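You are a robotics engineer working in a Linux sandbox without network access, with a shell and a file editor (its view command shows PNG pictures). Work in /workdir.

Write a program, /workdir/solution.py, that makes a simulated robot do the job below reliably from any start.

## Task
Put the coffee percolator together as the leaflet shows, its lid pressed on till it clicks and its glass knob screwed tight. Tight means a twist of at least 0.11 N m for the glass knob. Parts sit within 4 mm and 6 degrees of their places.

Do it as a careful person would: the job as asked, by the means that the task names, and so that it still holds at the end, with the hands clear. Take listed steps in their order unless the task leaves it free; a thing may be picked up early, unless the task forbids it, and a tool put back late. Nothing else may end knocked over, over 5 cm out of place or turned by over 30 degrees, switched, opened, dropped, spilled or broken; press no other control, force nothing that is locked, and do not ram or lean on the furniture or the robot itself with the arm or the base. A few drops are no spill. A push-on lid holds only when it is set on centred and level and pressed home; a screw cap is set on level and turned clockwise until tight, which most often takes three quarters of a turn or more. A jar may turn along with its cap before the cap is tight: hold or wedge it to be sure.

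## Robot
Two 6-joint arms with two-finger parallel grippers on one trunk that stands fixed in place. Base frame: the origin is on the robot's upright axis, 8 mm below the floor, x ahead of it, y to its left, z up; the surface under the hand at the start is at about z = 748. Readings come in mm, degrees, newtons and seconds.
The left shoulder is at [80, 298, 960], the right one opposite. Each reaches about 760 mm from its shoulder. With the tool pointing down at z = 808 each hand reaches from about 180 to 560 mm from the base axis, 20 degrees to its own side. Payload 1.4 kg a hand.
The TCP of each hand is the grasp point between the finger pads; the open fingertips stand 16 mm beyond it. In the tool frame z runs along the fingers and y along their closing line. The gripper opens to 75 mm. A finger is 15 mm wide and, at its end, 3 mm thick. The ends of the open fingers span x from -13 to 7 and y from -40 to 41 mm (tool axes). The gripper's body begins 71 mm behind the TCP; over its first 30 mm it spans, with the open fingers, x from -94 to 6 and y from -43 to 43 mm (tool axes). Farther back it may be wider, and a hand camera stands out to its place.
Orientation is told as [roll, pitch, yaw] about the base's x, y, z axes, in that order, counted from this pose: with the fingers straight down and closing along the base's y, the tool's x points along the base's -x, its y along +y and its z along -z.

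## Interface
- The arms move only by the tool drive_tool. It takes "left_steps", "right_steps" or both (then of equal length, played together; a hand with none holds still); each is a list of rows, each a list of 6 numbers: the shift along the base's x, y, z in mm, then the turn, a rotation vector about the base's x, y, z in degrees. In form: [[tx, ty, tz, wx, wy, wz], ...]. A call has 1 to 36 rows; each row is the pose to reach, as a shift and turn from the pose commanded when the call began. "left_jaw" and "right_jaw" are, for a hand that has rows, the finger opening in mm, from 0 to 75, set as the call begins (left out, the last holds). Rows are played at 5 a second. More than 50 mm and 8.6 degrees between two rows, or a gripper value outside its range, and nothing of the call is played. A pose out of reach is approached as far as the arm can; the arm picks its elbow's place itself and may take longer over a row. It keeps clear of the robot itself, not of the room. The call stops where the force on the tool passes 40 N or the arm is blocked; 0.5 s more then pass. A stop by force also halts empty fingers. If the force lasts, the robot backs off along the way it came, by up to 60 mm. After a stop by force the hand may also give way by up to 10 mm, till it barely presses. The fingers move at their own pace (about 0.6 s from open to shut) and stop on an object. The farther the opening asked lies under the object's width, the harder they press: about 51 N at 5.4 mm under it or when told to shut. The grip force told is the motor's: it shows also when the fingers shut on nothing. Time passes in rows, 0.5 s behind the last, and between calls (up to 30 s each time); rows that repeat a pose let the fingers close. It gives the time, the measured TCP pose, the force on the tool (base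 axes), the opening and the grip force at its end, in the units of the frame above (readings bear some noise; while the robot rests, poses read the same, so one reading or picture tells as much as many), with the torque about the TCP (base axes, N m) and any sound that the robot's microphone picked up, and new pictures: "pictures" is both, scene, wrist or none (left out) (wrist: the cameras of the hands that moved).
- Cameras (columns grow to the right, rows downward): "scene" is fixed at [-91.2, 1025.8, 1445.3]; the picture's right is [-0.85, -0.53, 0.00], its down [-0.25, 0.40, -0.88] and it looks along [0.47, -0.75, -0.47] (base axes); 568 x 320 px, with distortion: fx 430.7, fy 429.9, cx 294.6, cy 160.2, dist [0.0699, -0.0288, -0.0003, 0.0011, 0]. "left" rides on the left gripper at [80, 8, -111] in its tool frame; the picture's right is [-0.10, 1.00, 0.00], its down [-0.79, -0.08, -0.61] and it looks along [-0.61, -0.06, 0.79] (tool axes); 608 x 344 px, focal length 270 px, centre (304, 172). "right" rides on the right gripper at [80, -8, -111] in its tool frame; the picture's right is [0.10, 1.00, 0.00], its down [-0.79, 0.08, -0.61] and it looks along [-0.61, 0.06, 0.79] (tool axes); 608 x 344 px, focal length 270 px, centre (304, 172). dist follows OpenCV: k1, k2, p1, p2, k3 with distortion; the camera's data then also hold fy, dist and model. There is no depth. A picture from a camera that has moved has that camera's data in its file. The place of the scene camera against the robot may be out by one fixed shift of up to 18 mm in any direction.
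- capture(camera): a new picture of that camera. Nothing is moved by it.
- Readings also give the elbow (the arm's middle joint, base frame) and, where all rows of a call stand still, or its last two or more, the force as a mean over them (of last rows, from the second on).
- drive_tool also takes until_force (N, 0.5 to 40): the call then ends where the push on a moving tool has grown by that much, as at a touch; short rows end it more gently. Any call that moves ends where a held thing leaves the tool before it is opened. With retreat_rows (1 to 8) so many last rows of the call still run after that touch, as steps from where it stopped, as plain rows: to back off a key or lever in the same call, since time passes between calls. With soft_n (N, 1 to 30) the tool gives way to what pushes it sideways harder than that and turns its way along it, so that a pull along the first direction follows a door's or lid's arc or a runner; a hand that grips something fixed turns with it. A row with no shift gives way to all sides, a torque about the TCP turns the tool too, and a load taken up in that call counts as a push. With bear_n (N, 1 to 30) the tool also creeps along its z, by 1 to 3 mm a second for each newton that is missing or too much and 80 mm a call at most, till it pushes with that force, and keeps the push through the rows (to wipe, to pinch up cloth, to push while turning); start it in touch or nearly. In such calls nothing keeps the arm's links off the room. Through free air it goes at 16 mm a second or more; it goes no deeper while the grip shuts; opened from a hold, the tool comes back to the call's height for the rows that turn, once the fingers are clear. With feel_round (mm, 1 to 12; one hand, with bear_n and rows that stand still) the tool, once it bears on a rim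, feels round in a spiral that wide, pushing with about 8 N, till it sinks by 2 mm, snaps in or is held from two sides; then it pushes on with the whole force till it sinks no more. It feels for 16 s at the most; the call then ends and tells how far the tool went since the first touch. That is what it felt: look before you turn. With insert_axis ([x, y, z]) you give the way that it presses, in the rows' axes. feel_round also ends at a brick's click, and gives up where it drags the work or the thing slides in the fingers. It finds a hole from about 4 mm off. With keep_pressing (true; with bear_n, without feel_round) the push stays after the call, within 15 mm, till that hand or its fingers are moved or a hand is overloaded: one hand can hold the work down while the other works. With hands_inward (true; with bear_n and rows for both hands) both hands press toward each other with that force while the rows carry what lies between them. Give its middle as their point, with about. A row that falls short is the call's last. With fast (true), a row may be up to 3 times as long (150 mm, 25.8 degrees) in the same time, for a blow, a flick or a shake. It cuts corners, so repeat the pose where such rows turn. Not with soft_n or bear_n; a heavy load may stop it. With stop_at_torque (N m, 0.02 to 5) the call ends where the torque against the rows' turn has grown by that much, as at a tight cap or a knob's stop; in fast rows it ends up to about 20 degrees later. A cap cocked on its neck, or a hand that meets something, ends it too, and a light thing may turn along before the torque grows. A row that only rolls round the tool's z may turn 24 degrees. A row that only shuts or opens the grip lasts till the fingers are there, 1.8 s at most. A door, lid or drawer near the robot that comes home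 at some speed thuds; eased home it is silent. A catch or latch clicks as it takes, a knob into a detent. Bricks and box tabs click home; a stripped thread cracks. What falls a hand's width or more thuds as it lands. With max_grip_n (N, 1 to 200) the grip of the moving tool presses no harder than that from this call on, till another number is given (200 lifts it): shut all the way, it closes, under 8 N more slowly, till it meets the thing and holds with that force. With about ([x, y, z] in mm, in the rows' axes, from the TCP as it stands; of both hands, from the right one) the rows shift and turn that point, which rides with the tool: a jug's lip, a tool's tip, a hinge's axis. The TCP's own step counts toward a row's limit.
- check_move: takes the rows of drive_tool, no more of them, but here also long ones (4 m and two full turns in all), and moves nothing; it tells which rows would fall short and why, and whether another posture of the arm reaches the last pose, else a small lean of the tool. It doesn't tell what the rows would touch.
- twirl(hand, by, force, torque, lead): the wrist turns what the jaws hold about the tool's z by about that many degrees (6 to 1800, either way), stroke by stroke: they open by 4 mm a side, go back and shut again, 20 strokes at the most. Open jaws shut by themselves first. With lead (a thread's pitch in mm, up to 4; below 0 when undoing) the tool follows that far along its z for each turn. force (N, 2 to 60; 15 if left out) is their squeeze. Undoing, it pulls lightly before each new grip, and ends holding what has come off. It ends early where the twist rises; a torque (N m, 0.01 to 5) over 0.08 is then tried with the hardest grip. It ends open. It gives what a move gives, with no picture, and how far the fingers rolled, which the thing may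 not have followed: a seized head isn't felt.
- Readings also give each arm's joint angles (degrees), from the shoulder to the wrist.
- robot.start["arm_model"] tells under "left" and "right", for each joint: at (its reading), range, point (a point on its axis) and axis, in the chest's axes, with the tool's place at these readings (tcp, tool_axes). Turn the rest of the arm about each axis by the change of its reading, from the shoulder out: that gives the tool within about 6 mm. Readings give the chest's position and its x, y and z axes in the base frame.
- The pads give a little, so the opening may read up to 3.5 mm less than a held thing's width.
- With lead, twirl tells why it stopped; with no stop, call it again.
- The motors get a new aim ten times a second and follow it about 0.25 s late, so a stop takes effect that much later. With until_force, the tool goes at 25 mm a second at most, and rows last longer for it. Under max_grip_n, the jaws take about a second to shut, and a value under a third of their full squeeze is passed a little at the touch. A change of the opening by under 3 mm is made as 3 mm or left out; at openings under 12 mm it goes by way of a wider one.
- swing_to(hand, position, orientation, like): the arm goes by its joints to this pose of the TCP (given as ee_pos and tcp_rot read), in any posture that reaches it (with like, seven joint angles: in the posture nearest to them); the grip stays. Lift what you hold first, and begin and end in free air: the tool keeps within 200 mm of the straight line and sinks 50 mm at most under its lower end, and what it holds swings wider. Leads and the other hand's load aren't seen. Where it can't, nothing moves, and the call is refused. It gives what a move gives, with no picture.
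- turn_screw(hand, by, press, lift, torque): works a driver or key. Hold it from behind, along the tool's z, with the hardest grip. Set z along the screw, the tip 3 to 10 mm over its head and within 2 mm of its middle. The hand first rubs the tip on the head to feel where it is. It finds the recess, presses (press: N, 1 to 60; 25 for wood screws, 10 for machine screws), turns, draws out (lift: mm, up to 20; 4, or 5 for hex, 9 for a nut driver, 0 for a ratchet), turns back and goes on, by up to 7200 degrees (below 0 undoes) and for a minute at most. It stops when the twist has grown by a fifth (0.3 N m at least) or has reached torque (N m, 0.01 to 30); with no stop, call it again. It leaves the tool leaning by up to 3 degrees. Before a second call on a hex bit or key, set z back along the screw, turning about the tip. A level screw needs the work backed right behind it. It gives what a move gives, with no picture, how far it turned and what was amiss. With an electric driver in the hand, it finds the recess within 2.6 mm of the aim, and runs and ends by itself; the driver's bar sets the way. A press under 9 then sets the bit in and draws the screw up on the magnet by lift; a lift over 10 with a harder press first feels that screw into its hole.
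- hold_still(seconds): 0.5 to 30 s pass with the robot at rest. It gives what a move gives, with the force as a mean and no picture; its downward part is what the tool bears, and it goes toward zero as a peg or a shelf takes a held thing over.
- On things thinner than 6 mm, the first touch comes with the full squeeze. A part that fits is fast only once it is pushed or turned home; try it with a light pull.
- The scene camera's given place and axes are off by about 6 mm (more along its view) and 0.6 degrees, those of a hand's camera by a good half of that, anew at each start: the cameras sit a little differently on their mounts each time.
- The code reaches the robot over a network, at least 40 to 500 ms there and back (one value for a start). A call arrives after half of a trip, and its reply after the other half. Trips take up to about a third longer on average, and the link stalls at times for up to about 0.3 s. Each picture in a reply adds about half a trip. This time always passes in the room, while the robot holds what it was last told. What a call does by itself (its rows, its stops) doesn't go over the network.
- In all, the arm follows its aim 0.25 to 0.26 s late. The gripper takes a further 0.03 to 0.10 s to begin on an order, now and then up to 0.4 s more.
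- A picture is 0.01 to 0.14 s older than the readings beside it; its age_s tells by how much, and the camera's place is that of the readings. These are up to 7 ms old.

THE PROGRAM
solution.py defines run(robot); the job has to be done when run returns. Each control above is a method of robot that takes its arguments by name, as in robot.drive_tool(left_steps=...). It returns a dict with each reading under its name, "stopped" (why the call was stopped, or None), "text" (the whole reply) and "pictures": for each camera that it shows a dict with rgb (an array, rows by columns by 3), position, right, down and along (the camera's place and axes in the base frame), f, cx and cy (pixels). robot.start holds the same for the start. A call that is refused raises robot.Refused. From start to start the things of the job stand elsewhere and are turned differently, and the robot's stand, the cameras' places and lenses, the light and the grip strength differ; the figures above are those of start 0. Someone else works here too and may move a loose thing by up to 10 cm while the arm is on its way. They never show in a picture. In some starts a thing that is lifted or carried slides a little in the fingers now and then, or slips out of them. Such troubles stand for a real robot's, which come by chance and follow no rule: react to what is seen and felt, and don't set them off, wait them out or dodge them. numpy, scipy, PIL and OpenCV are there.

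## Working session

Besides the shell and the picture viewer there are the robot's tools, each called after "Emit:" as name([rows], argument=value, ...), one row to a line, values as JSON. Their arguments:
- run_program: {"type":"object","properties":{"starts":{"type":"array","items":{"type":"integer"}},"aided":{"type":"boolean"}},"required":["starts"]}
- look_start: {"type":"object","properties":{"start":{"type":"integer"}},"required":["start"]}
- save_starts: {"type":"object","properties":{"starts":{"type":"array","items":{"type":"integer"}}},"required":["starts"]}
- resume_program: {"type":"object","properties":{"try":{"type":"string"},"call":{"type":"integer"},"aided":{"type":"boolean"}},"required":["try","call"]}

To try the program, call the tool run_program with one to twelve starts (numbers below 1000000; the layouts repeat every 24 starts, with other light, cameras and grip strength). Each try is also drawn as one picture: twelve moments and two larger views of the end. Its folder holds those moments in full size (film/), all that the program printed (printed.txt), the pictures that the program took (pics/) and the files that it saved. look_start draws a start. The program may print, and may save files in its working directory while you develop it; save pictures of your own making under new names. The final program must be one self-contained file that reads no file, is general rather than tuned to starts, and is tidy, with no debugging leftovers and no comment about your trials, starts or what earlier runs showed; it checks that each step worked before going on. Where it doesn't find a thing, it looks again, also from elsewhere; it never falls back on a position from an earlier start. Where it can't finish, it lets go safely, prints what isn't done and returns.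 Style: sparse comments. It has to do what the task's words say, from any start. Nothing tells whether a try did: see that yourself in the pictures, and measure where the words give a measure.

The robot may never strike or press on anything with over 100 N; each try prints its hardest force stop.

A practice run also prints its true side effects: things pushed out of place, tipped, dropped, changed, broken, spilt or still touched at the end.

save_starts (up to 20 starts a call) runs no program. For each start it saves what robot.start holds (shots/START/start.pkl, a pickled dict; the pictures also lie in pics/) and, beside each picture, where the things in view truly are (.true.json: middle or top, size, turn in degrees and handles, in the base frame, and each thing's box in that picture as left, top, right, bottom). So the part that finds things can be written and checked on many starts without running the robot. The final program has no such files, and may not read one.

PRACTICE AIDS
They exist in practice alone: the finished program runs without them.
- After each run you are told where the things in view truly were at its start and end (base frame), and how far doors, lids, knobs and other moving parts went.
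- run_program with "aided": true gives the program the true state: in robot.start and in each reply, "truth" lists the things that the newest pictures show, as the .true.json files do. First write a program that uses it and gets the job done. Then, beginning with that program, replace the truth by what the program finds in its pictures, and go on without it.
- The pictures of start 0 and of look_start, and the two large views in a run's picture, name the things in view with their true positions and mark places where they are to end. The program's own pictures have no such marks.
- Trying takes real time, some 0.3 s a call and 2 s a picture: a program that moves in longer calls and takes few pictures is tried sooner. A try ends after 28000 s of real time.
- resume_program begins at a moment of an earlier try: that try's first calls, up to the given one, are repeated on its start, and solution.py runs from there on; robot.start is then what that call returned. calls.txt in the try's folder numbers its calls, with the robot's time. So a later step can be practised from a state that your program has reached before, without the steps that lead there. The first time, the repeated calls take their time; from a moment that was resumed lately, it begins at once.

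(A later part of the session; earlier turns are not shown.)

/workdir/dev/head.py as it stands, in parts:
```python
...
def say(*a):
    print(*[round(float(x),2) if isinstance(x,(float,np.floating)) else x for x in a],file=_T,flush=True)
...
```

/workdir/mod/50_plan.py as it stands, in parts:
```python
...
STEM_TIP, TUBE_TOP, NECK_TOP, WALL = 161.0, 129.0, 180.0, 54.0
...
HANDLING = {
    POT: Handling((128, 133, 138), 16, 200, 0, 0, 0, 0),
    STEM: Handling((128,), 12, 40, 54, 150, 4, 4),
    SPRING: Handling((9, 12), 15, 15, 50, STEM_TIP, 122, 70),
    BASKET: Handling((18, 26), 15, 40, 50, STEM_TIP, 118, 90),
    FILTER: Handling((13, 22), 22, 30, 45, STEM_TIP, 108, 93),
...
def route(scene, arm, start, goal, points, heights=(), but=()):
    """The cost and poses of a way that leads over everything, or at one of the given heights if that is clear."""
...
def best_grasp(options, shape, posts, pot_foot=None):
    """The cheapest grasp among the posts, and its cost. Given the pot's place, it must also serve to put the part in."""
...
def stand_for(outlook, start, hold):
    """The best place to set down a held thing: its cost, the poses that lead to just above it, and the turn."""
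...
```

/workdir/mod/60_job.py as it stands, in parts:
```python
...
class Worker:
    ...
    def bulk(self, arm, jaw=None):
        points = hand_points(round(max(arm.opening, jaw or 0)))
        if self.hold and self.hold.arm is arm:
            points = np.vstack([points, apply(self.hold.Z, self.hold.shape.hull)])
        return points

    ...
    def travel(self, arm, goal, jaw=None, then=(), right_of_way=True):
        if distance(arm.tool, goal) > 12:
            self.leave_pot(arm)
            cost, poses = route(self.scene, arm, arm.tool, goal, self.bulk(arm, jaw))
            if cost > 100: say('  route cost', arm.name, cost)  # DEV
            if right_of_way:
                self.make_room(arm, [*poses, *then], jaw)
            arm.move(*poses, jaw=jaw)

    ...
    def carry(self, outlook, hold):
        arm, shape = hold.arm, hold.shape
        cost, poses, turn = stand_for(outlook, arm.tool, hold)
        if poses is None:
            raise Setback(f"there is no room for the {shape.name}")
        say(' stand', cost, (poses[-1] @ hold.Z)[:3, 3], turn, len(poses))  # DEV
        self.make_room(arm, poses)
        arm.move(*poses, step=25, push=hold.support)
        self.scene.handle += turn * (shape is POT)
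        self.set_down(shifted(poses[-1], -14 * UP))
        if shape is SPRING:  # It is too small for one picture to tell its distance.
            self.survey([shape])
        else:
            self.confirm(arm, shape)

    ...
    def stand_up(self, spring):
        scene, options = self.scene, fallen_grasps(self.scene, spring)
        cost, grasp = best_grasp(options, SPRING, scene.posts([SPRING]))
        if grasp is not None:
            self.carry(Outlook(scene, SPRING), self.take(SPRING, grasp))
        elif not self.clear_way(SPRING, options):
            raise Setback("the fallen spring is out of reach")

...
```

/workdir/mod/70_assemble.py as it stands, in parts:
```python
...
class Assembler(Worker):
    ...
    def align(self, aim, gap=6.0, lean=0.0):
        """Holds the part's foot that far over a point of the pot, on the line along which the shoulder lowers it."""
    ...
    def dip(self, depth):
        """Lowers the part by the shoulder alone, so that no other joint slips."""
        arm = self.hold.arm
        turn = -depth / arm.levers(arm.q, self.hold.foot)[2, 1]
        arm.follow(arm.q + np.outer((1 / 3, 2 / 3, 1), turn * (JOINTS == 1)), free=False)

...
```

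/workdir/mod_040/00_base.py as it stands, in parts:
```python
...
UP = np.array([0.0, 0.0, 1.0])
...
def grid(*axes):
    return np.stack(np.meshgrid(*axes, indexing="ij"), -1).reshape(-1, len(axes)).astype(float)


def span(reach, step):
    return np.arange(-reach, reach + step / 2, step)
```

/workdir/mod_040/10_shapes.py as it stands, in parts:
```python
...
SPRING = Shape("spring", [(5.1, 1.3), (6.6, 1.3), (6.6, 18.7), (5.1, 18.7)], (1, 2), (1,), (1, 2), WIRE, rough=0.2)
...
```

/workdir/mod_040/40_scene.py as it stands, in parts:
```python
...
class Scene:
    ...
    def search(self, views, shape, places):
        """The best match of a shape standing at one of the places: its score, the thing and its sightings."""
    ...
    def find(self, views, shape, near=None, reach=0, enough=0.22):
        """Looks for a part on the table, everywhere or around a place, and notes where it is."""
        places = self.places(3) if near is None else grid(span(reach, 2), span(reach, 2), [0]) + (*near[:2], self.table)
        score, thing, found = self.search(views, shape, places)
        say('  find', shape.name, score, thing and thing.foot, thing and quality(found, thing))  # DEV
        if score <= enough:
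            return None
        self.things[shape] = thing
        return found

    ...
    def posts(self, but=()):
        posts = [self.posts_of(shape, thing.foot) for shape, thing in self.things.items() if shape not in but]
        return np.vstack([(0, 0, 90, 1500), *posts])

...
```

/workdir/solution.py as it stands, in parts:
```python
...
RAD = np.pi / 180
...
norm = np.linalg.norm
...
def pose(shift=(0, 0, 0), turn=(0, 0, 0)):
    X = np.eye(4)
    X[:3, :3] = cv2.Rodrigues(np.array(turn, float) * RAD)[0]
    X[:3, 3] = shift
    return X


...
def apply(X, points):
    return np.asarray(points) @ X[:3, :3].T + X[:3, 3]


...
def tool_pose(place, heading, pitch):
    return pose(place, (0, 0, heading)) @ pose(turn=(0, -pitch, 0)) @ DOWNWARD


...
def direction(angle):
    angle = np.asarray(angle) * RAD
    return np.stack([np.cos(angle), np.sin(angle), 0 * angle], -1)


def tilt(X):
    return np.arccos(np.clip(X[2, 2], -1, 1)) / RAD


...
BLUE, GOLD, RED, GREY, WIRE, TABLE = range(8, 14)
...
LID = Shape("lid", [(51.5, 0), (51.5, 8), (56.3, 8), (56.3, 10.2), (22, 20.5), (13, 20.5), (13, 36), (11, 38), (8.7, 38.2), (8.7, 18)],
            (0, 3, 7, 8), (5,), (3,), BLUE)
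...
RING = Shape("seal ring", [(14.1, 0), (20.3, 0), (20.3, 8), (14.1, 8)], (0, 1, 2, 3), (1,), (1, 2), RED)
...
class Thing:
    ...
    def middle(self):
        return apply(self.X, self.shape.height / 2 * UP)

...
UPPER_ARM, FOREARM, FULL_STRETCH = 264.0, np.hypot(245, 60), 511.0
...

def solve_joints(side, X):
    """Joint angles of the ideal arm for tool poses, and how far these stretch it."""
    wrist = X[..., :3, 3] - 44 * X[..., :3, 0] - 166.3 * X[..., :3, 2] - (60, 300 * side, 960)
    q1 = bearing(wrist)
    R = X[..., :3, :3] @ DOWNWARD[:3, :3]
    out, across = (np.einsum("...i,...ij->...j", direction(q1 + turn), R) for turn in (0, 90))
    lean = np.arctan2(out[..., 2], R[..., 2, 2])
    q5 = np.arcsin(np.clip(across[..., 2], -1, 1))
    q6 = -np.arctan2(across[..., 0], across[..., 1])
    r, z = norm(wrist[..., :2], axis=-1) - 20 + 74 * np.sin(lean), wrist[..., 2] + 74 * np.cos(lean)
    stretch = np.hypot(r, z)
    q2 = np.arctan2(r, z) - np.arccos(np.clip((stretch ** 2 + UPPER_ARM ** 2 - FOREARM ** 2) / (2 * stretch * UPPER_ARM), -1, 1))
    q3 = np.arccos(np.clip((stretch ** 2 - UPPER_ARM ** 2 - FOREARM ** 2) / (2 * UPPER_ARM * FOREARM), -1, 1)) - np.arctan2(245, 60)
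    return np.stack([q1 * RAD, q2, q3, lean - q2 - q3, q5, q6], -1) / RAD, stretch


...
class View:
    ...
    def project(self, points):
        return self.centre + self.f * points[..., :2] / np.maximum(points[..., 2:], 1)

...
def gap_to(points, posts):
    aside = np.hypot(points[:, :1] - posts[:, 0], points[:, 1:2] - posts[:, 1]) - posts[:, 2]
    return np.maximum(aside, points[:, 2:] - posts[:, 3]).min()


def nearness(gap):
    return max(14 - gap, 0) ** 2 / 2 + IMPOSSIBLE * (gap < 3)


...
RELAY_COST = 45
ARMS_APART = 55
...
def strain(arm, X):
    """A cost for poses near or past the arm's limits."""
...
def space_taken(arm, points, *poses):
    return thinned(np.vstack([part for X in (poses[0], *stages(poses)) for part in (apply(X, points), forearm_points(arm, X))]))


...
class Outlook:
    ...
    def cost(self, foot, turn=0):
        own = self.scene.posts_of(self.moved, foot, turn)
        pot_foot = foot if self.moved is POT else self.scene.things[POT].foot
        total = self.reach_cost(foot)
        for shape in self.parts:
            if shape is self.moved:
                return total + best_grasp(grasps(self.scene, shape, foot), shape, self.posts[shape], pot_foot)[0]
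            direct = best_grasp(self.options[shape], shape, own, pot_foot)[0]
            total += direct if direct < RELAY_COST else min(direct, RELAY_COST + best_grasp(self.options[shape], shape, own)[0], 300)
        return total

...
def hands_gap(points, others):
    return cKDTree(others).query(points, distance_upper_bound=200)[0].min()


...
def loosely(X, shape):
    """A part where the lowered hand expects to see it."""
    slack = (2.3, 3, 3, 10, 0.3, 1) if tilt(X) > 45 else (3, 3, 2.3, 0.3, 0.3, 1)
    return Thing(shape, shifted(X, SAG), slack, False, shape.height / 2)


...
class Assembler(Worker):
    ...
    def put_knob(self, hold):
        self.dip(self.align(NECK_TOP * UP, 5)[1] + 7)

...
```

```bash
cd /workdir && cat mod/70_assemble.py; cat dev/head.py dev/stop.py
```

```text
# ---------------------------------------------------------------- putting it together

LID_LEAN = 5.0
TIGHT = 0.18
TRIAL_SHIFTS = np.array([(0, 0), (0, 0), (1, 0), (-1, 0), (0, 1), (0, -1), (2, 0), (-2, 0), (0, 2), (0, -2)])


class Assembler(Worker):
    def __init__(self, robot):
        super().__init__(robot)
        self.done, self.fetched = [], set()
        self.axis = np.zeros(3)
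        self.tube = np.zeros(3)
        self.clicked = False

    @property
    def pot_foot(self):
        return self.scene.things[POT].foot

    def watch(self, arm, *poses):
        """Posts the other hand where it sees the pot from the side while this one works through the poses."""
        helper, busy = self.other(arm), space_taken(arm, self.bulk(arm, 60), *poses)
        pitch = 40 if self.hold and self.hold.shape is SPRING else 27
        post = lookout(self.scene, helper, self.pot_foot + POT_HEIGHT * UP, busy, bearing(self.pot_foot - arm.root), pitch)
        self.travel(helper, post, 75, right_of_way=False)

    def see_pot(self, arm, cover=()):
        """Pictures from both hands, brought into line by the pot, and the pot where this arm's readings put it."""
        views, pots = [self.look(arm), self.look(self.other(arm))], []
        for view in views:
            pot = Thing(CLOSED_POT if LID in self.done else POT, pose(self.pot_foot), (3, 3, 2, 0.4, 0.4, 1), False, POT_HEIGHT)
            if view.arm is not arm or len(view.outline(pot, cover)[0]) > 90:
                seek([view], pot, cover)
                if quality(fit([view], [pot], 0, cover, slack=0.01), pot) < 0.4:
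                    show(view, [pot], 'nopot')  # DEV
                    raise Setback("the pot is not where it was")
                pots.append(pot)
        views[0].station.slack = (0.01,) * 6
        views[1].shift(pots[0].top - pots[-1].top)
        self.scene.things[POT] = Thing(POT, pose((*(pots[0].top + pots[-1].top)[:2] / 2, self.scene.table)))
        return views, pots[0]

    def see_held(self):
        """The pot and the held part, which may have slid in the fingers."""
        hold = self.hold
        held = Thing(hold.shape, hold.arm.tool @ hold.Z, hold.slack, False, hold.height + 4)
        slid = replace(held, slack=np.multiply(hold.slack, (2, 1, 4, 1, 3, 1)))
        held.expected = hold.arm.tool @ hold.as_taken
        views, pot = self.see_pot(hold.arm, [held])
        seek(views, held, [pot])
        found = fit(views, [pot, held], 0)
        if quality(found, held) < 0.5:
            seek(views, slid, [pot])
            if quality(fit(views, [pot, slid], 0), slid) > quality(found, held) + 0.12:
                held, hold.as_taken = slid, inv(views[0].tool) @ slid.X
            found = fit(views, [pot, held], 0)
        report(self, 'held', views, pot, held, found)  # DEV
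        if not hold.firm or quality(found, held) < 0.35:
            raise Setback(f"the {hold.shape.name} has slipped")
        hold.Z = inv(views[0].tool) @ held.X
        return pot, held

    def see_seated(self, arm, shape, height=0):
        """The pot, the part in or on it, and the stem."""
        axis = self.axis * (HANDLING[shape].meets == STEM_TIP or shape is STEM)
        seat = pose(axis + max(height, HANDLING[shape].sits) * UP)
        views, pot = self.see_pot(arm, [Thing(shape, shifted(seat, self.pot_foot))])
        stem = Thing(STEM, pot.X @ pose(self.axis + HANDLING[STEM].sits * UP), (3, 3, 0.7, 0.2, 0.2, 1), False, STEM.height)
        below = [Thing(other, pot.X @ pose(self.axis + HANDLING[other].sits * UP)) for other in self.done[1:]]
        results, lean = [], 250 / shape.radius
        for rise, slack in ((0, (2, 2, 2, 1, 1, 1)), *((rise, (2, 2, 5, lean, lean, 1)) for rise in range(5, 45, 12))):
            part = stem if shape is STEM else Thing(shape, shifted(pot.X @ seat, rise * UP), slack, False, shape.height / 2)
            others = [pot] if shape is STEM else [pot, stem, *below]
            seek(views, part, others)
            found = fit(views, [part], 0, others, slack=0.01)
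            results.append((quality(found, part) * (apply(inv(pot.X), part.foot)[2] > HANDLING[shape].sits - 4.5), part))
            report(self, 'seat', views, pot, part, found)  # DEV
            if results[-1][0] > 0.6:
                break
        match, part = max(results, key=first)
        if match < 0.45:
            raise Setback(f"the {shape.name} is not to be seen in its place")
        if shape in (BASKET, FILTER, PLATE):
            seek(views, stem, [pot, part, *below])
            found = fit(views, [stem], 0, [pot, part, *below], slack=0.01)
            report(self, 'stem', views, pot, stem, found)  # DEV
        self.axis = apply(inv(pot.X), stem.top) * (1, 1, 0)
        if shape is BASKET:
            self.tube = apply(inv(pot.X), part.top) * (1, 1, 0)
        return pot, part, stem

    def look_in(self):
        """Brings the better placed hand over the pot, as upright as it can be, and returns its arm."""
        foot = self.pot_foot
        arm = min(self.arms, key=lambda arm: max(norm((foot - arm.root)[:2]), 500) + norm(foot - arm.tool[:3, 3]) / 100)
        poses = pose(foot + (self.scene.crown_top + 35) * UP, (0, 0, bearing(foot - arm.root))) @ UPRIGHT_GRASPS
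        X = poses[np.argmin(strain(arm, poses) + PITCHES / 2)]
        self.travel(arm, X)
        self.watch(arm, X, shifted(X, -70 * UP))
        arm.grip(60)
        return arm

    def straddle(self, arm, place, opening):
        X = grasp_pose(place, bearing(place - arm.root), tilt(arm.tool @ DOWNWARD))
        arm.grip(opening)
        arm.move(X, step=12)
        arm.nudge(X, FINGERTIP, (0.8, 0.8, 1.2, 1, 1, 6))

    def retake(self, arm, thing, height, lift):
        """Grips a part again that is in or on the pot."""
        self.straddle(arm, apply(thing.X, height * UP), HANDLING[thing.shape].width + 16)
        return self.lift(arm, thing, arm.tool, height, lift * UP)

    def tamp_ring(self, arm, pot, ring):
        """Pushes a wedged ring down with the fingertips, as near to its high side as the neck allows."""
        out = direction(bearing(pot.foot - arm.root))
        ahead = max(-out @ unit(ring.X[:3, 2] * (1, 1, 0)), -0.5)
        place = apply(pot.X, (HANDLING[RING].sits + RING.height + 24) * UP) + 18.5 * ahead * out
        self.straddle(arm, place, 34 * np.sqrt(1 - ahead ** 2))
        arm.move(shifted(arm.tool, -25 * UP), step=5, free=False)
        say(' tamp', ahead); [show(self.look(a), [], 'tamp') for a in self.arms]  # DEV

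    def align(self, aim, gap=6.0, lean=0.0):
        """Holds the part's foot that far over a point of the pot, on the line along which the shoulder lowers it."""
        hold, arm = self.hold, self.hold.arm
        for _ in range(6):
            pot, held = self.see_held()
            rising = hold.rising
            goal = hold.tool_for(apply(pot.X, aim) + gap * rising, lean=lean)
            error, askew = apply(goal, hold.foot) - held.foot, twist(goal @ inv(arm.tool))[3:5]
            if norm(error - error[2] * rising) < 0.75 and abs(error[2]) < 2.5 and norm(askew) < 2:
                break
            if norm(error) > 12:
                arm.move(goal, step=10)
            arm.nudge(goal, hold.foot, (0.45, 0.45, 2, 1.2, 1.2, 8))
        return pot, gap - error[2]

    def dip(self, depth):
        """Lowers the part by the shoulder alone, so that no other joint slips."""
        arm = self.hold.arm
        turn = -depth / arm.levers(arm.q, self.hold.foot)[2, 1]
        arm.follow(arm.q + np.outer((1 / 3, 2 / 3, 1), turn * (JOINTS == 1)), free=False)

    def engage(self, aim, depth):
        """Slips the held part over a tip in the pot, and makes sure that it went on by this depth."""
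        hold = self.hold
        axes = direction(bearing(self.pot_foot - hold.arm.root) + np.array([0, 90]))
        for shift in TRIAL_SHIFTS * ((2.7, 0.8) if hold.shape is SPRING else (1.2, 1.2)):
            gap = self.align(aim + shift @ axes, 4 + depth / 2)[1]
            self.dip(gap + depth + 5)
            pot, held = self.see_held()
            excess = apply(inv(pot.X), held.foot)[2] - aim[2]
            if excess < -depth:
                return pot
            if hold.shape is SPRING:
                hold.correct(excess)
            self.dip(-8)
        raise Setback(f"the {hold.shape.name} does not go on")

    def put_stem(self, hold):
        pot = self.see_held()[0]
        above, inside = (hold.tool_for(apply(pot.X, height * UP)) for height in (160, 9))
        hold.arm.move(above, inside, step=15)
        self.stand_stem(self.see_pot(hold.arm)[1], np.zeros(3))

    def stand_stem(self, pot, aim):
        hold = self.hold
        hold.arm.nudge(hold.tool_for(pot.top + aim + (4 - POT_HEIGHT) * UP + 4 * hold.rising), hold.foot, (0.5, 0.5, 2, 1, 1, 8))
        self.dip(6)
        self.axis = np.zeros(3)

    def thread(self, hold):
        if hold.shape is FILTER:
            self.align(self.axis + STEM_TIP * UP)
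            self.dip(12)
            pot = self.engage(self.tube + TUBE_TOP * UP, 3)
        else:
            pot = self.engage(self.axis + STEM_TIP * UP, 8 if hold.shape is SPRING else 3.5)
        self.fetched.add(hold.shape)
        hold.arm.move(hold.tool_for(apply(pot.X, self.axis + HANDLING[hold.shape].let_go * UP)), step=6, free=False)

    def ease_off(self, force):
        arm = self.hold.arm
        arm.play([arm.q + arm.lead_for(arm.q, FINGERTIP, -force * share * UP) for share in (0.6, 0.3, 0)])

    def put_lid(self, hold):
        """Dips the near side of the skirt in first, draws it against the wall, levels the lid and presses."""
        arm, out = hold.arm, direction(bearing(self.pot_foot - hold.arm.root))
        pot, gap = self.align(2.5 * out + POT_HEIGHT * UP, 10, LID_LEAN)
        self.body.heard = ""
        self.dip(gap + 3)
        steps = [hold.tool_for(apply(pot.X, height * UP), lean=lean) for height, lean in ((146, 4), (142, 0))]
        arm.move(*steps, step=4, push=(hold.foot, -1.2 * out - 3 * UP))
        q, hold.taken_at = arm.q, arm.tool
        for force in (10, 16, 22, 28, 34):
            arm.play([q + arm.lead_for(q, FINGERTIP, -(force - less) * UP) for less in (4, 2, 0, 0)])
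            say(' press', force, self.body.reply[arm.name + '_ft_force'], self.body.heard)  # DEV
            if "snap" in self.body.heard or "click" in self.body.heard:
                self.clicked = True
                break
        self.ease_off(force)

    def put_ring(self, hold):
        """The ring only passes over the neck once the fingers let it become round."""
        self.dip(self.align(NECK_TOP * UP, 5)[1] + 4)
        hold.arm.grip(HANDLING[RING].width - 0.7)
        self.dip(11)

    def put_knob(self, hold):
        self.dip(self.align(NECK_TOP * UP, 5)[1] + 7)

    def put_in(self, hold):
        arm, handling = hold.arm, HANDLING[hold.shape]
        above, inside = (hold.tool_for(self.pot_foot + height * UP) for height in (self.scene.crown_top + 25, handling.let_go))
        self.travel(arm, above, then=[inside])
        self.watch(arm, above, inside)
        checkpoint(self, 'over pot')  # DEV
        {STEM: self.put_stem, LID: self.put_lid, RING: self.put_ring, KNOB: self.put_knob}.get(hold.shape, self.thread)(hold)
        self.scene.crown_top = max(self.scene.crown_top, handling.let_go + hold.shape.height + 2)
        if hold.shape is not KNOB:
            self.let_go()

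    def settle(self, shape):
        """Checks that the part sits in its place and the stem in the middle, and mends what doesn't."""
        if shape is SPRING:  # It lies too deep to be seen, but the basket's height tells that it is there.
            shape = STEM
        handling, aim = HANDLING[shape], np.zeros(3)
        for attempt in range(6):
            arm = self.look_in()
            pot, part, stem = self.see_seated(arm, shape)
            seat = inv(pot.X) @ part.X
            amiss = seat[2, 3] > handling.sits + 3 or tilt(seat) > (7 if shape is RING else 4) or (shape is LID and not self.clicked)
            if amiss and shape is RING and norm(seat[:2, 3]) < 7:
                self.tamp_ring(arm, pot, part)
            elif amiss:
                self.put_in(self.retake(arm, part, handling.grips[0], 8))
            elif handling.sits < HANDLING[LID].sits and norm(self.axis) > (1.5 if shape is STEM else 2.3) + 0.15 * attempt:
                aim = (aim - 0.6 * self.axis) * (attempt > 0)
                self.retake(arm, stem, 144, 5)
                self.stand_stem(pot, aim)
                self.let_go()
            else:
                return
        raise Setback(f"the {shape.name} does not sit right")

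    def twist_knob(self, angle, force=6):
        """Turns the held knob clockwise about its own axis while pressing on it. Returns the torque that is read."""
        hold, arm = self.hold, self.hold.arm
        axis = pose(apply(arm.tool, hold.foot))
        poses = [axis @ pose(turn=-turn * UP) @ inv(axis) @ arm.tool for turn in np.linspace(0, angle, 3 + angle // 5)]
        aims = arm.led(np.array([arm.q, *(q for X in poses[1:] if (q := arm.joints_for(X)) is not None)]))[0]
        aims = [arm.q, *aims, aims[-1], aims[-1]]
        arm.play([q + arm.lead_for(q, hold.foot, -min(force, 14 + 14 * row) * UP) for row, q in enumerate(aims)])
        say(' twist', angle, force, self.body.reply[arm.name + '_wrist_torque'], self.body.reply[arm.name + '_ft_force'])  # DEV
        return arm.torque

    def tighten(self, enough):
        """Twists a little further, bearing down ever harder so that the pot doesn't turn along."""
        for force in (16, 22, 28):
            torque = self.twist_knob(6, force)
            self.ease_off(force)
            if torque > enough:
                return True
        return False

    def screw_tight(self):
        hold, arm = self.hold, self.hold.arm
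        hold.taken_at, foot = arm.tool, apply(arm.tool, hold.foot)
        turns = [turn for turn in range(45, -46, -15) if abs(turn) < 20 or strain(arm, hold.tool_for(foot, turn)) < 10]
        self.watch(arm, *(hold.tool_for(foot, turn) for turn in turns))
        pot, knob = self.see_held()
        now, torques, stiff = 0, [], False
        for _ in range(1100 // (turns[0] - turns[-1])):
            height = apply(inv(pot.X), knob.foot)[2]
            for turn in [turn for turn in turns if turn < now and (height < HANDLING[KNOB].sits + 2.5 or turn in (0, turns[-1]))]:
                if not stiff:
                    torques.append(self.twist_knob(now - turn))
                elif self.tighten(np.median(torques) + TIGHT):
                    self.let_go(17)
                    return
                now, stiff = turn, not stiff and torques[-1] > np.median(torques) + TIGHT / 2
            self.let_go(17)
            foot = apply(arm.tool, hold.foot)
            turns = [turn for turn in turns if turn < 20 or arm.joints_for(hold.tool_for(foot, turn)) is not None]
            now = turns[0]
            arm.move(*(hold.tool_for(foot, turn) for turn in turns[-2::-1]), step=100)
            pot, knob, _ = self.see_seated(arm, KNOB, height)
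            arm.nudge(hold.tool_for(knob.foot + 1.5 * UP, now), hold.foot, (1, 1, 1.5, 2, 2, 8))
            arm.grip(0, HANDLING[KNOB].force)
            self.hold = hold
        raise Setback("the knob does not get tight")

    def fit_part(self, shape):
        if shape in self.scene.things:
            hold = self.fetch(shape)
            if shape is not SPRING:
                self.fetched.add(shape)
            self.put_in(hold)
        elif self.hold:  # DEV
            self.put_in(self.hold)  # DEV
        if shape not in self.fetched:
            raise Setback(f"the {shape.name} was not found")
        if shape is KNOB:
            if self.hold is None:
                arm = self.look_in()
                self.retake(arm, self.see_seated(arm, KNOB)[1], HANDLING[KNOB].grips[0], 0)
            self.screw_tight()
        checkpoint(self, 'settle')  # DEV
        self.settle(shape)

    def stand_pot(self):
        if not self.rearrange(POT, 12) and self.clear_way(POT, grasps(self.scene, POT, self.pot_foot)):
            self.rearrange(POT, 12)

    def assemble(self):
        for shape in (POT, *PARTS):
            if shape in self.done or shape is POT and self.fetched: continue  # DEV
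            for attempt, swing in enumerate((0, 0, -14, 12, -7)):
                try:
                    if attempt or not self.scene.things:
                        self.free_hands()
                        self.survey([shape for shape in SEARCH_ORDER if shape not in self.done], swing)
                    checkpoint(self, shape.name)  # DEV
                    if shape is POT:
                        self.stand_pot()
                    else:
                        self.fit_part(shape)
                        self.done.append(shape)
                    break
                except Setback as trouble:
                    print(f"Setback: {trouble}")
                    say('SETBACK', trouble)  # DEV
            else:
                return

    def withdraw(self):
        for _ in range(2):
            with suppress(Setback):
                self.free_hands()
        for arm in self.far_hand_last():
            with suppress(Setback):
                if self.hold:
                    self.let_go()
                self.park(arm)


def run(robot):
    assembler = Assembler(robot)
    assembler.assemble()
    assembler.withdraw()
    missing = [shape.name for shape in PARTS if shape not in assembler.done]
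    print("Not fitted: " + ", ".join(missing) if missing else "The percolator is assembled.")
    finish(assembler)  # DEV
import pickle as _pk
_F=open('log.pkl','wb');_T=open('log.txt','w')
np.set_printoptions(precision=2,suppress=True,linewidth=200)
def log(*a):
    _pk.dump(a,_F);_F.flush()
def say(*a):
    print(*[round(float(x),2) if isinstance(x,(float,np.floating)) else x for x in a],file=_T,flush=True)
_N={'percolator pot':POT,'pump stem':STEM,'stem spring':SPRING,'coffee basket':BASKET,'mesh filter':FILTER,'spreader plate':PLATE,'percolator lid':LID,'seal ring':RING,'glass knob':KNOB}
def true_rel(job,shape):
    T={_N[t['name']]:t for t in job.body.reply.get('truth') or [] if t['name'] in _N}
    if POT not in T or shape not in T: return ''
    f=lambda t:np.r_[t['centre'][:2],t['foot_top_z'][0]]
    return 'T%s t%s'%((f(T[shape])-f(T[POT])+13.3*direction(T[POT]['yaw'])).round(1),T[shape]['tilt'])
_K=[0]
def show(v,things,tag):
    import os
    os.makedirs('my',exist_ok=True);scale=2
    im=cv2.resize((255*(v.rgb/255)**.8).astype('u1'),None,fx=scale,fy=scale,interpolation=cv2.INTER_CUBIC)
    for t in things:
        Z=inv(v.X)@t.X;eye=inv(Z)[:3,3];P,_=t.shape.edges(eye,4*norm(eye)/v.f);x=apply(Z,P);uv=v.project(x);ok=v.clear[v.index(uv)]&(x[:,2]>20)
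        for o in things:
            if o is not t: I=inv(o.X)@t.X;ok&=~o.shape.hides(apply(I,P),apply(I,eye))
        for q in (uv[ok]+.5)*scale-.5: cv2.circle(im,tuple(np.round(q*4).astype(int)),2,(0,255,0),-1,cv2.LINE_AA,2)
    _K[0]+=1;cv2.imwrite('my/%03d_%s_%s.jpg'%(_K[0],tag,v.arm.name[0]),im[::-1,::-1,::-1])
    print('#%d'%_K[0],end='',file=_T)
_C=[0]
def called(control,r):
    _C[0]+=1
    t=r['text']
    if r.get('stopped'): say('  !stopped',_C[0],r['stopped'])
    for line in t.split('\n'):
        if any(w in line.lower() for w in ('sound','click','thud','crack','heard','approached')): say('  !',_C[0],line[:300])
class _P(_pk.Pickler):
    def persistent_id(s,o):
        if isinstance(o,Body): return 'BODY'
        if isinstance(o,Shape) or isinstance(o,type):
            for k,v in globals().items():
                if v is o and k.isidentifier() and k!='Rotation': return k
def checkpoint(job,tag):
    with open('ck_%d.pkl'%_C[0],'wb') as f: _P(f).dump(job)
    say('== ck',_C[0],tag,job.body.reply['clock'])
def restore(robot,path):
    body=Body(robot)
    class U(_pk.Unpickler):
        def persistent_load(s,k): return body if k=='BODY' else globals()[k]
    _C[0]=int(path.split('_')[-1][:-4])
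    return U(open(path,'rb')).load()
def truth(job,shape):
    for t in job.body.reply.get('truth') or []:
        if _N.get(t['name']) is shape: return t['centre'],t['foot_top_z'],'yaw',t['yaw'],'tilt',t['tilt']

def qs(found): return [(round(float(s.quality),2),s.count) for s in found]
def report(job,tag,views,pot,part,found):
    for v in views: show(v,[pot,part],tag)
    rel=inv(pot.X)@part.X
    say(' '+tag,part.shape.name[:4],rel[:3,3].round(1),'t%.1f'%tilt(rel),qs(found),true_rel(job,part.shape),true_rel(job,STEM) if tag=='held' and part.shape in(SPRING,BASKET,FILTER,PLATE) else '')
def finish(job):
    say('END',[s.name for s in job.done],job.body.reply['clock'],_C[0])
_A=Assembler
Arm.adrift=False
def _make(robot):
    import os
    if robot.start['clock']>0:
        job=restore(robot,open('/workdir/resume.txt').read().strip())
        job.body.call('hold_still',seconds=.5);job.fetched=set(job.fetched)
        return job
    return _A(robot)
_run=run
def run(robot):
    global Assembler
    Assembler=_make
    try: _run(robot)
    except Exception:
        import traceback;say(traceback.format_exc());raise
_fp=_A.fit_part
def _stop(self,shape):
    if shape is LID: raise SystemExit
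    _fp(self,shape)
_A.fit_part=_stop
_r2=run
def run(robot):
    try: _r2(robot)
    except SystemExit: pass
```

```bash
cd /workdir && ./L 043_start16 | head -80; ls runs/043_start16/my
```

```text
== ck 227 plate 436.1
rearrange? lid 229.11 0.32
lid right cost 0.32 pitch 24.0 h 22 t 436.1
#1 pick [(.89,245)] [0.65 -0.45 3.56] [20.65 13.13 -45.97]
#2 pick [(.9,244 .8,258)] [0.75 -0.17 3.36] [0.61 0.51 -0.27]
 grip 25.1 37.8
 stand 198.36 [570. -160. 762.45] -16.06 2
#3 confirm [(.88,241)] [-0.22 0.47 2.83] ([569.0,-158.0,769.0],[750.0,788.0],yaw,-100.0,tilt,0)
plate right cost 134.59 pitch 78.0 h 0 t 464.6
#4 pick [(.78,297)] [2.35 -1.59 4.14] [44.89 19.34 -24.85]
#5 pick [(.77,297 .77,262)] [2.57 -2.19 4.72] [0.76 -0.31 1.43]
#6[2.0,0.1,3.8] [786.63 -156.7 763.47] ([784.0,-154.0,757.0],[750.0,764.0],yaw,110.0,tilt,0)
#7[-0.4,0.1,5.6] [730.82 -167.89 762.88] ([734.0,-165.0,757.0],[750.0,764.0],yaw,110.0,tilt,0)
#8 confirm [(.81,307)] [-0.18 -3.87 2.82] ([727.0,-166.0,757.0],[750.0,764.0],yaw,110.0,tilt,0)
plate right cost 42.04 pitch 46.5 h 5 t 488.8
#9 pick [(.75,299)] [-1.46 1.77 4.23] [35.17 18.28 -31.43]
#10 pick [(.74,299 .69,302)] [-0.66 1.99 4.05] [0.25 0.63 2.44]
#11 pick [(.75,299 .7,305)] [-0.83 1.87 4.21] [-0.31 -0.42 0.51]
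 grip 20.9 37.7
== ck 280 over pot 542.0
#12#13 held plat [-1.5 3.1 186.7] t0.6 [(.8,291 .77,269 .72,294 .72,135)] T[-2.3 3. 187. ] t0 T[-2.3 1. 4. ] t0
#14#15 held plat [0. -0.4 167.5] t0.5 [(.8,285 .78,269 .76,276 .73,129)] T[-1.3 -1. 167. ] t1 T[-2.3 1. 4. ] t0
#16#17 held plat [-0.7 1.8 166.9] t0.4 [(.8,283 .78,269 .75,275 .74,133)] T[-1.3 1. 167. ] t0 T[-2.3 1. 4. ] t0
#18#19 held plat [-2.1 0.9 152.4] t1.4 [(.8,274 .83,269 .73,312 .74,126)] T[-3.3 1. 151. ] t2 T[-2.3 0. 4. ] t0
== ck 301 settle 569.6
#20#21 seat plat [-0.5 1.5 131.5] t0.9 [(.78,206 .68,90)] T[-2.3 0. 129. ] t0 
#22#23 stem stem [-0.9 1.7 4.6] t0.0 [(.56,18 .73,16)] T[-2.3 0. 4. ] t0 
== ck 307 lid 579.4
001_pick_r.jpg
002_pick_r.jpg
003_confirm_r.jpg
004_pick_r.jpg
005_pick_r.jpg
006_touch_r.jpg
007_pulled_r.jpg
008_confirm_r.jpg
009_pick_r.jpg
010_pick_r.jpg
011_pick_r.jpg
012_held_r.jpg
013_held_l.jpg
014_held_r.jpg
015_held_l.jpg
016_held_r.jpg
017_held_l.jpg
018_held_r.jpg
019_held_l.jpg
020_seat_r.jpg
021_seat_l.jpg
022_stem_r.jpg
023_stem_l.jpg
```

View /workdir/runs/043_start16/film.png

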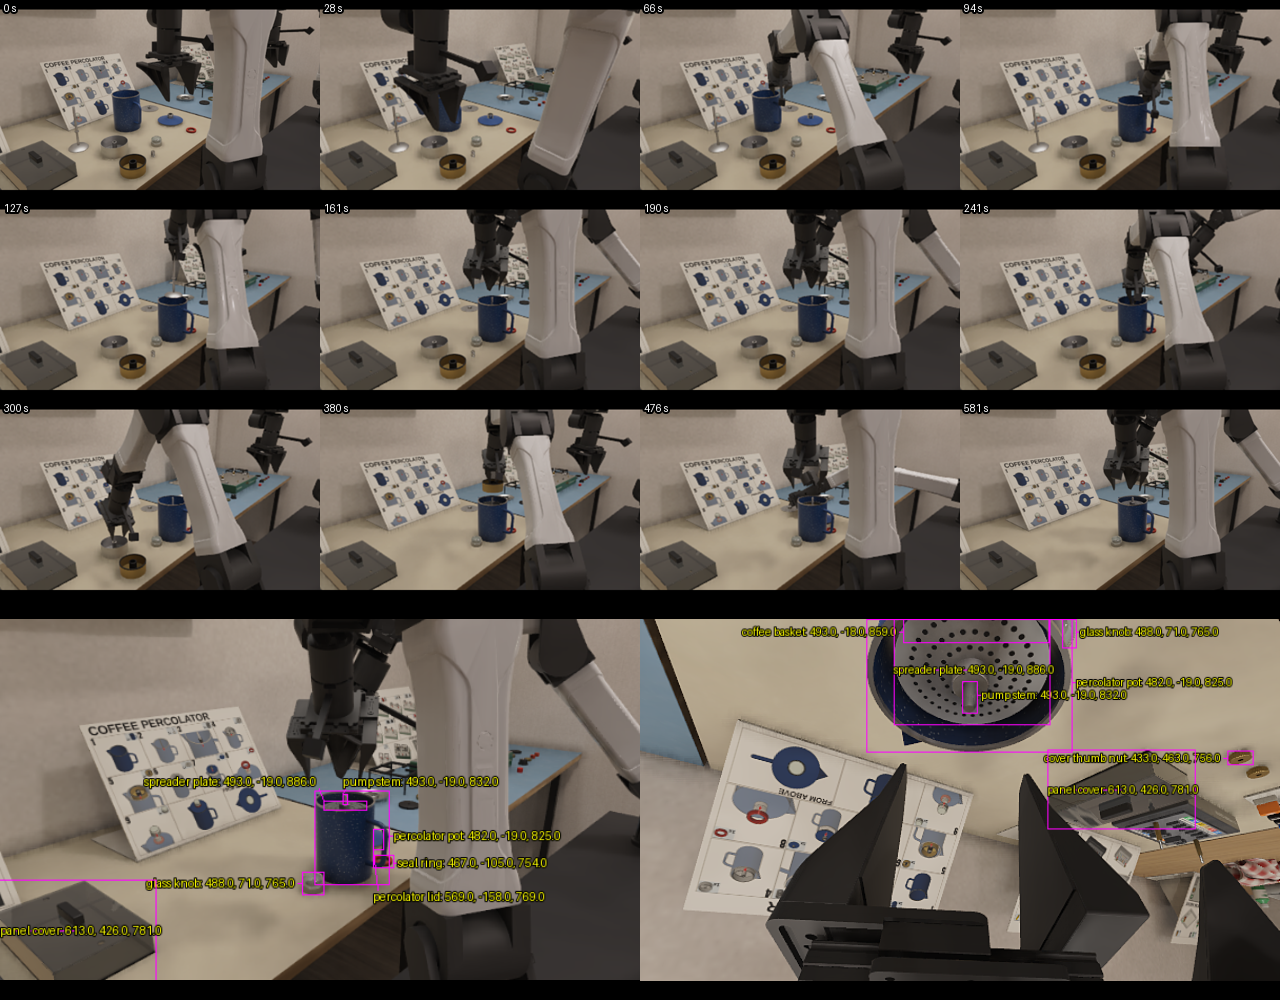

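```bash
cd /workdir && cp -r mod mod_043 && cat > final.sh <<'E'
cd /workdir; cat mod/*.py | grep -v '# DEV$' > solution.py; python3 -m py_compile solution.py
E
sh final.sh; wc solution.py; grep -n "DEV\|say(\|show(\|log(\|checkpoint\|report(\|truth" solution.py; cat > dev/unused.py <<'E'
import ast,sys,re
src=open('solution.py').read();t=ast.parse(src)
names=[n.id for n in ast.walk(t) if isinstance(n,ast.Name) and isinstance(n.ctx,ast.Load)]+[n.attr for n in ast.walk(t) if isinstance(n,ast.Attribute) and isinstance(n.ctx,ast.Load)]
S=set(names)
for n in ast.walk(t):
    if isinstance(n,(ast.FunctionDef,ast.ClassDef)) and n.name not in S and not n.name.startswith('__'): print('def',n.name)
    if isinstance(n,ast.Attribute) and isinstance(n.ctx,ast.Store) and n.attr not in S: print('attr',n.attr,n.lineno)
    if isinstance(n,(ast.Import,ast.ImportFrom)):
        for a in n.names:
            if (a.asname or a.name) not in S: print('import',a.name)
for n in t.body:
    if isinstance(n,ast.Assign):
        for m in ast.walk(n):
            if isinstance(m,ast.Name) and isinstance(m.ctx,ast.Store) and m.id not in S: print('global',m.id)
for f in ast.walk(t):
    if isinstance(f,ast.FunctionDef):
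        L={n.id for n in ast.walk(f) if isinstance(n,ast.Name) and isinstance(n.ctx,ast.Load)}
        for n in ast.walk(f):
            if isinstance(n,ast.Name) and isinstance(n.ctx,ast.Store) and n.id not in L and n.id!='_': print('local',f.name,n.id,n.lineno)
        for a in f.args.args:
            if a.arg not in L and a.arg!='self': print('arg',f.name,a.arg)
print(max(len(l) for l in src.split('\n')), sum(len(l)>130 for l in src.split('\n')))
E
python3 dev/unused.py; grep -n "\.find(\|near=\|contrast\|\.ease_off\|heights" solution.py
```

```text
 1980 11530 92629 solution.py
614:        r, g, b = np.log(cv2.GaussianBlur(self.rgb.astype("f4"), (0, 0), 0.9) + 6).transpose(2, 0, 1)
def run
local map_table bare 1004
local map_table bare 1008
local map_table bare 1010
local travel cost 1439
local carry cost 1570
local stand_up cost 1600
arg put_knob hold
144 9
647:    def match(self, Z, points, tangents, sigma, contrast=0.04):
659:        merit = (middle > before) * (middle >= after) * middle ** 2 / (middle ** 2 + contrast ** 2)
975:    def find(self, views, shape, near=None, reach=0, enough=0.22):
1053:    """How a part is gripped, and the heights of its foot as it meets what is in the pot, is let go and sits."""
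1149:def route(scene, arm, start, goal, points, heights=(), but=()):
1150:    """The cost and poses of a way that leads over everything, or at one of the given heights if that is clear."""
1153:    for level in (*np.add(scene.table, heights), max(posts[1:, 3].max(initial=0), scene.table + 160) + 30):
1475:            if shape in wanted and (found := scene.find(views, shape)):
1837:        self.ease_off(force)
1895:            self.ease_off(force)
```

```bash
cd /workdir && cat > dev/a.py <<'E'
from dev.ed import sub
sub('40','''    def find(self, views, shape, near=None, reach=0, enough=0.22):
        """Looks for a part on the table, everywhere or around a place, and notes where it is."""
        places = self.places(3) if near is None else grid(span(reach, 2), span(reach, 2), [0]) + (*near[:2], self.table)
        score, thing, found = self.search(views, shape, places)
''','''    def find(self, views, shape):
        """Looks for a part all over the table, and notes where it is."""
        score, thing, found = self.search(views, shape, self.places(3))
''')
sub('40','if score <= enough:','if score <= 0.22:')
sub('60','''            cost, poses = route(self.scene, arm, arm.tool, goal, self.bulk(arm, jaw))
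            if cost > 100: say('  route cost', arm.name, cost)  # DEV
''','''            poses = route(self.scene, arm, arm.tool, goal, self.bulk(arm, jaw))[1]
''')
sub('60','''        cost, poses, turn = stand_for(outlook, arm.tool, hold)''','''        _, poses, turn = stand_for(outlook, arm.tool, hold)''')
sub('60',"say(' stand', cost, ","say(' stand', _, ")
sub('60','''        cost, grasp = best_grasp(options, SPRING, scene.posts([SPRING]))
''','''        grasp = best_grasp(options, SPRING, scene.posts([SPRING]))[1]
''')
sub('70','''        self.dip(self.align(NECK_TOP * UP, 5)[1] + 7)''','''        self.dip(self.align(NECK_TOP * UP, 5)[1] + NECK_TOP - HANDLING[hold.shape].let_go + 5)''')
sub('70','except Setback as trouble:','except (Setback, np.linalg.LinAlgError) as trouble:')
E
python3 -m dev.a; sh final.sh; python3 dev/unused.py; awk 'length>130 {print FILENAME": "FNR": "$0}' mod/*.py | grep -v "# DEV"
```

```text
def run
local map_table bare 1003
local map_table bare 1007
local map_table bare 1009
144 9
mod/10_shapes.py: 49:                 facing = [dz * (direction(angle) @ eye - r) > dr * (eye[2] - z) for dr, dz in np.diff(self.profile[i - 1:i + 2], axis=0)]
mod/10_shapes.py: 96: LID = Shape("lid", [(51.5, 0), (51.5, 8), (56.3, 8), (56.3, 10.2), (22, 20.5), (13, 20.5), (13, 36), (11, 38), (8.7, 38.2), (8.7, 18)],
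mod/20_kin.py: 68:     q3 = np.arccos(np.clip((stretch ** 2 - UPPER_ARM ** 2 - FOREARM ** 2) / (2 * UPPER_ARM * FOREARM), -1, 1)) - np.arctan2(245, 60)
mod/30_see.py: 183:         near = (middle[:, 2] > 50) & (norm(middle, axis=1) < 620) & (abs(self.project(middle) - self.centre) < self.centre + margin).all(1)
mod/50_plan.py: 244:             total += direct if direct < RELAY_COST else min(direct, RELAY_COST + best_grasp(self.options[shape], shape, own)[0], 300)
mod/50_plan.py: 296:         cost = strain(arm, X) + away / 20 + abs(pitch - best_pitch) / 3 + abs(aside) / 20 + 20 * np.cos((heading - heading_of_other) * RAD) ** 2
mod/50_plan.py: 298:             cost += nearness(gap_to(apply(X, points), posts) - 12) + nearness(hands_gap(space_taken(arm, points, X), busy) - ARMS_APART + 10)
mod/60_job.py: 146:         lying = [loosely(pose(spring.foot + 7 * UP, angle * UP) @ pose((-10, 0, 0), (0, 90, 0)), SPRING) for angle in range(0, 180, 30)]
mod/70_assemble.py: 232:             amiss = seat[2, 3] > handling.sits + 3 or tilt(seat) > (7 if shape is RING else 4) or (shape is LID and not self.clicked)
```

```bash
cd /workdir && cat > dev/a.py <<'E'
from dev.ed import sub
sub('70','''    def put_knob(self, hold):
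        self.dip(self.align(NECK_TOP * UP, 5)[1] + NECK_TOP - HANDLING[hold.shape].let_go + 5)''','''    def put_knob(self, hold):
        self.dip(self.align(HANDLING[hold.shape].meets * UP, 5)[1] + 7)''')
sub('10','''                facing = [dz * (direction(angle) @ eye - r) > dr * (eye[2] - z) for dr, dz in np.diff(self.profile[i - 1:i + 2], axis=0)]
''','''                slopes = np.diff(self.profile[i - 1:i + 2], axis=0)
                facing = [dz * (direction(angle) @ eye - r) > dr * (eye[2] - z) for dr, dz in slopes]
''')
sub('10','''(13, 36), (11, 38), (8.7, 38.2), (8.7, 18)],
            (0, 3, 7, 8), (5,), (3,), BLUE)''','''(13, 36), (11, 38),
                    (8.7, 38.2), (8.7, 18)], (0, 3, 7, 8), (5,), (3,), BLUE)''')
sub('20','''    q2 = np.arctan2(r, z) - np.arccos(np.clip((stretch ** 2 + UPPER_ARM ** 2 - FOREARM ** 2) / (2 * stretch * UPPER_ARM), -1, 1))
    q3 = np.arccos(np.clip((stretch ** 2 - UPPER_ARM ** 2 - FOREARM ** 2) / (2 * UPPER_ARM * FOREARM), -1, 1)) - np.arctan2(245, 60)
''','''    q2 = np.arctan2(r, z) - corner(stretch, UPPER_ARM, FOREARM)
    q3 = np.pi - corner(UPPER_ARM, FOREARM, stretch) - np.arctan2(245, 60)
''')
sub('20','''def solve_joints(side, X):''','''def corner(a, b, opposite):
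    return np.arccos(np.clip((a * a + b * b - opposite ** 2) / (2 * a * b), -1, 1))


def solve_joints(side, X):''')
sub('30','''        near = (middle[:, 2] > 50) & (norm(middle, axis=1) < 620) & (abs(self.project(middle) - self.centre) < self.centre + margin).all(1)
''','''        in_picture = (abs(self.project(middle) - self.centre) < self.centre + margin).all(1)
        near = in_picture & (middle[:, 2] > 50) & (norm(middle, axis=1) < 620)
''')
sub('50','''            direct = best_grasp(self.options[shape], shape, own, pot_foot)[0]
            total += direct if direct < RELAY_COST else min(direct, RELAY_COST + best_grasp(self.options[shape], shape, own)[0], 300)
''','''            effort = best_grasp(self.options[shape], shape, own, pot_foot)[0]
            if effort > RELAY_COST:
                effort = min(effort, RELAY_COST + best_grasp(self.options[shape], shape, own)[0], 300)
            total += effort
''')
sub('50','''        cost = strain(arm, X) + away / 20 + abs(pitch - best_pitch) / 3 + abs(aside) / 20 + 20 * np.cos((heading - heading_of_other) * RAD) ** 2
''','''        cost = strain(arm, X) + away / 20 + abs(pitch - best_pitch) / 3 + abs(aside) / 20
        cost += 20 * np.cos((heading - heading_of_other) * RAD) ** 2
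''')
sub('50','''            cost += nearness(gap_to(apply(X, points), posts) - 12) + nearness(hands_gap(space_taken(arm, points, X), busy) - ARMS_APART + 10)
''','''            cost += nearness(gap_to(apply(X, points), posts) - 12)
            cost += nearness(hands_gap(space_taken(arm, points, X), busy) - ARMS_APART + 10)
''')
sub('60','''        lying = [loosely(pose(spring.foot + 7 * UP, angle * UP) @ pose((-10, 0, 0), (0, 90, 0)), SPRING) for angle in range(0, 180, 30)]
''','''        on_side = pose((-10, 0, 7), (0, 90, 0))
        lying = [loosely(pose(spring.foot, angle * UP) @ on_side, SPRING) for angle in range(0, 180, 30)]
''')
sub('70','''            amiss = seat[2, 3] > handling.sits + 3 or tilt(seat) > (7 if shape is RING else 4) or (shape is LID and not self.clicked)
''','''            amiss = seat[2, 3] > handling.sits + 3 or tilt(seat) > (7 if shape is RING else 4)
''')
sub('70','''            elif amiss:
''','''            elif amiss or (shape is LID and not self.clicked):
''')
E
python3 -m dev.a; sh final.sh; python3 dev/unused.py; python3 - <<'E'
import importlib.util,numpy as np
def load(p):
    g={};exec(p,g);return g
import glob,sys,types
m=types.ModuleType('a');sys.modules['a']=m;exec(open('/workdir/solution.py').read(),m.__dict__)
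o=types.ModuleType('b');sys.modules['b']=o;exec(''.join(open(f).read() for f in sorted(glob.glob('/workdir/mod_043/*.py'))),o.__dict__)
r=np.random.default_rng(0)
e=0
for i in range(200):
    X=m.tool_pose(r.uniform((200,-200,750),(900,500,1100)),r.uniform(-50,50),r.uniform(0,60))
    e=max(e,abs(m.solve_joints(1,X)[0]-o.solve_joints(1,X)[0]).max())
print(e)
E
```

```text
def run
local map_table bare 1009
local map_table bare 1013
local map_table bare 1015
130 0
2.842170943040401e-14
```

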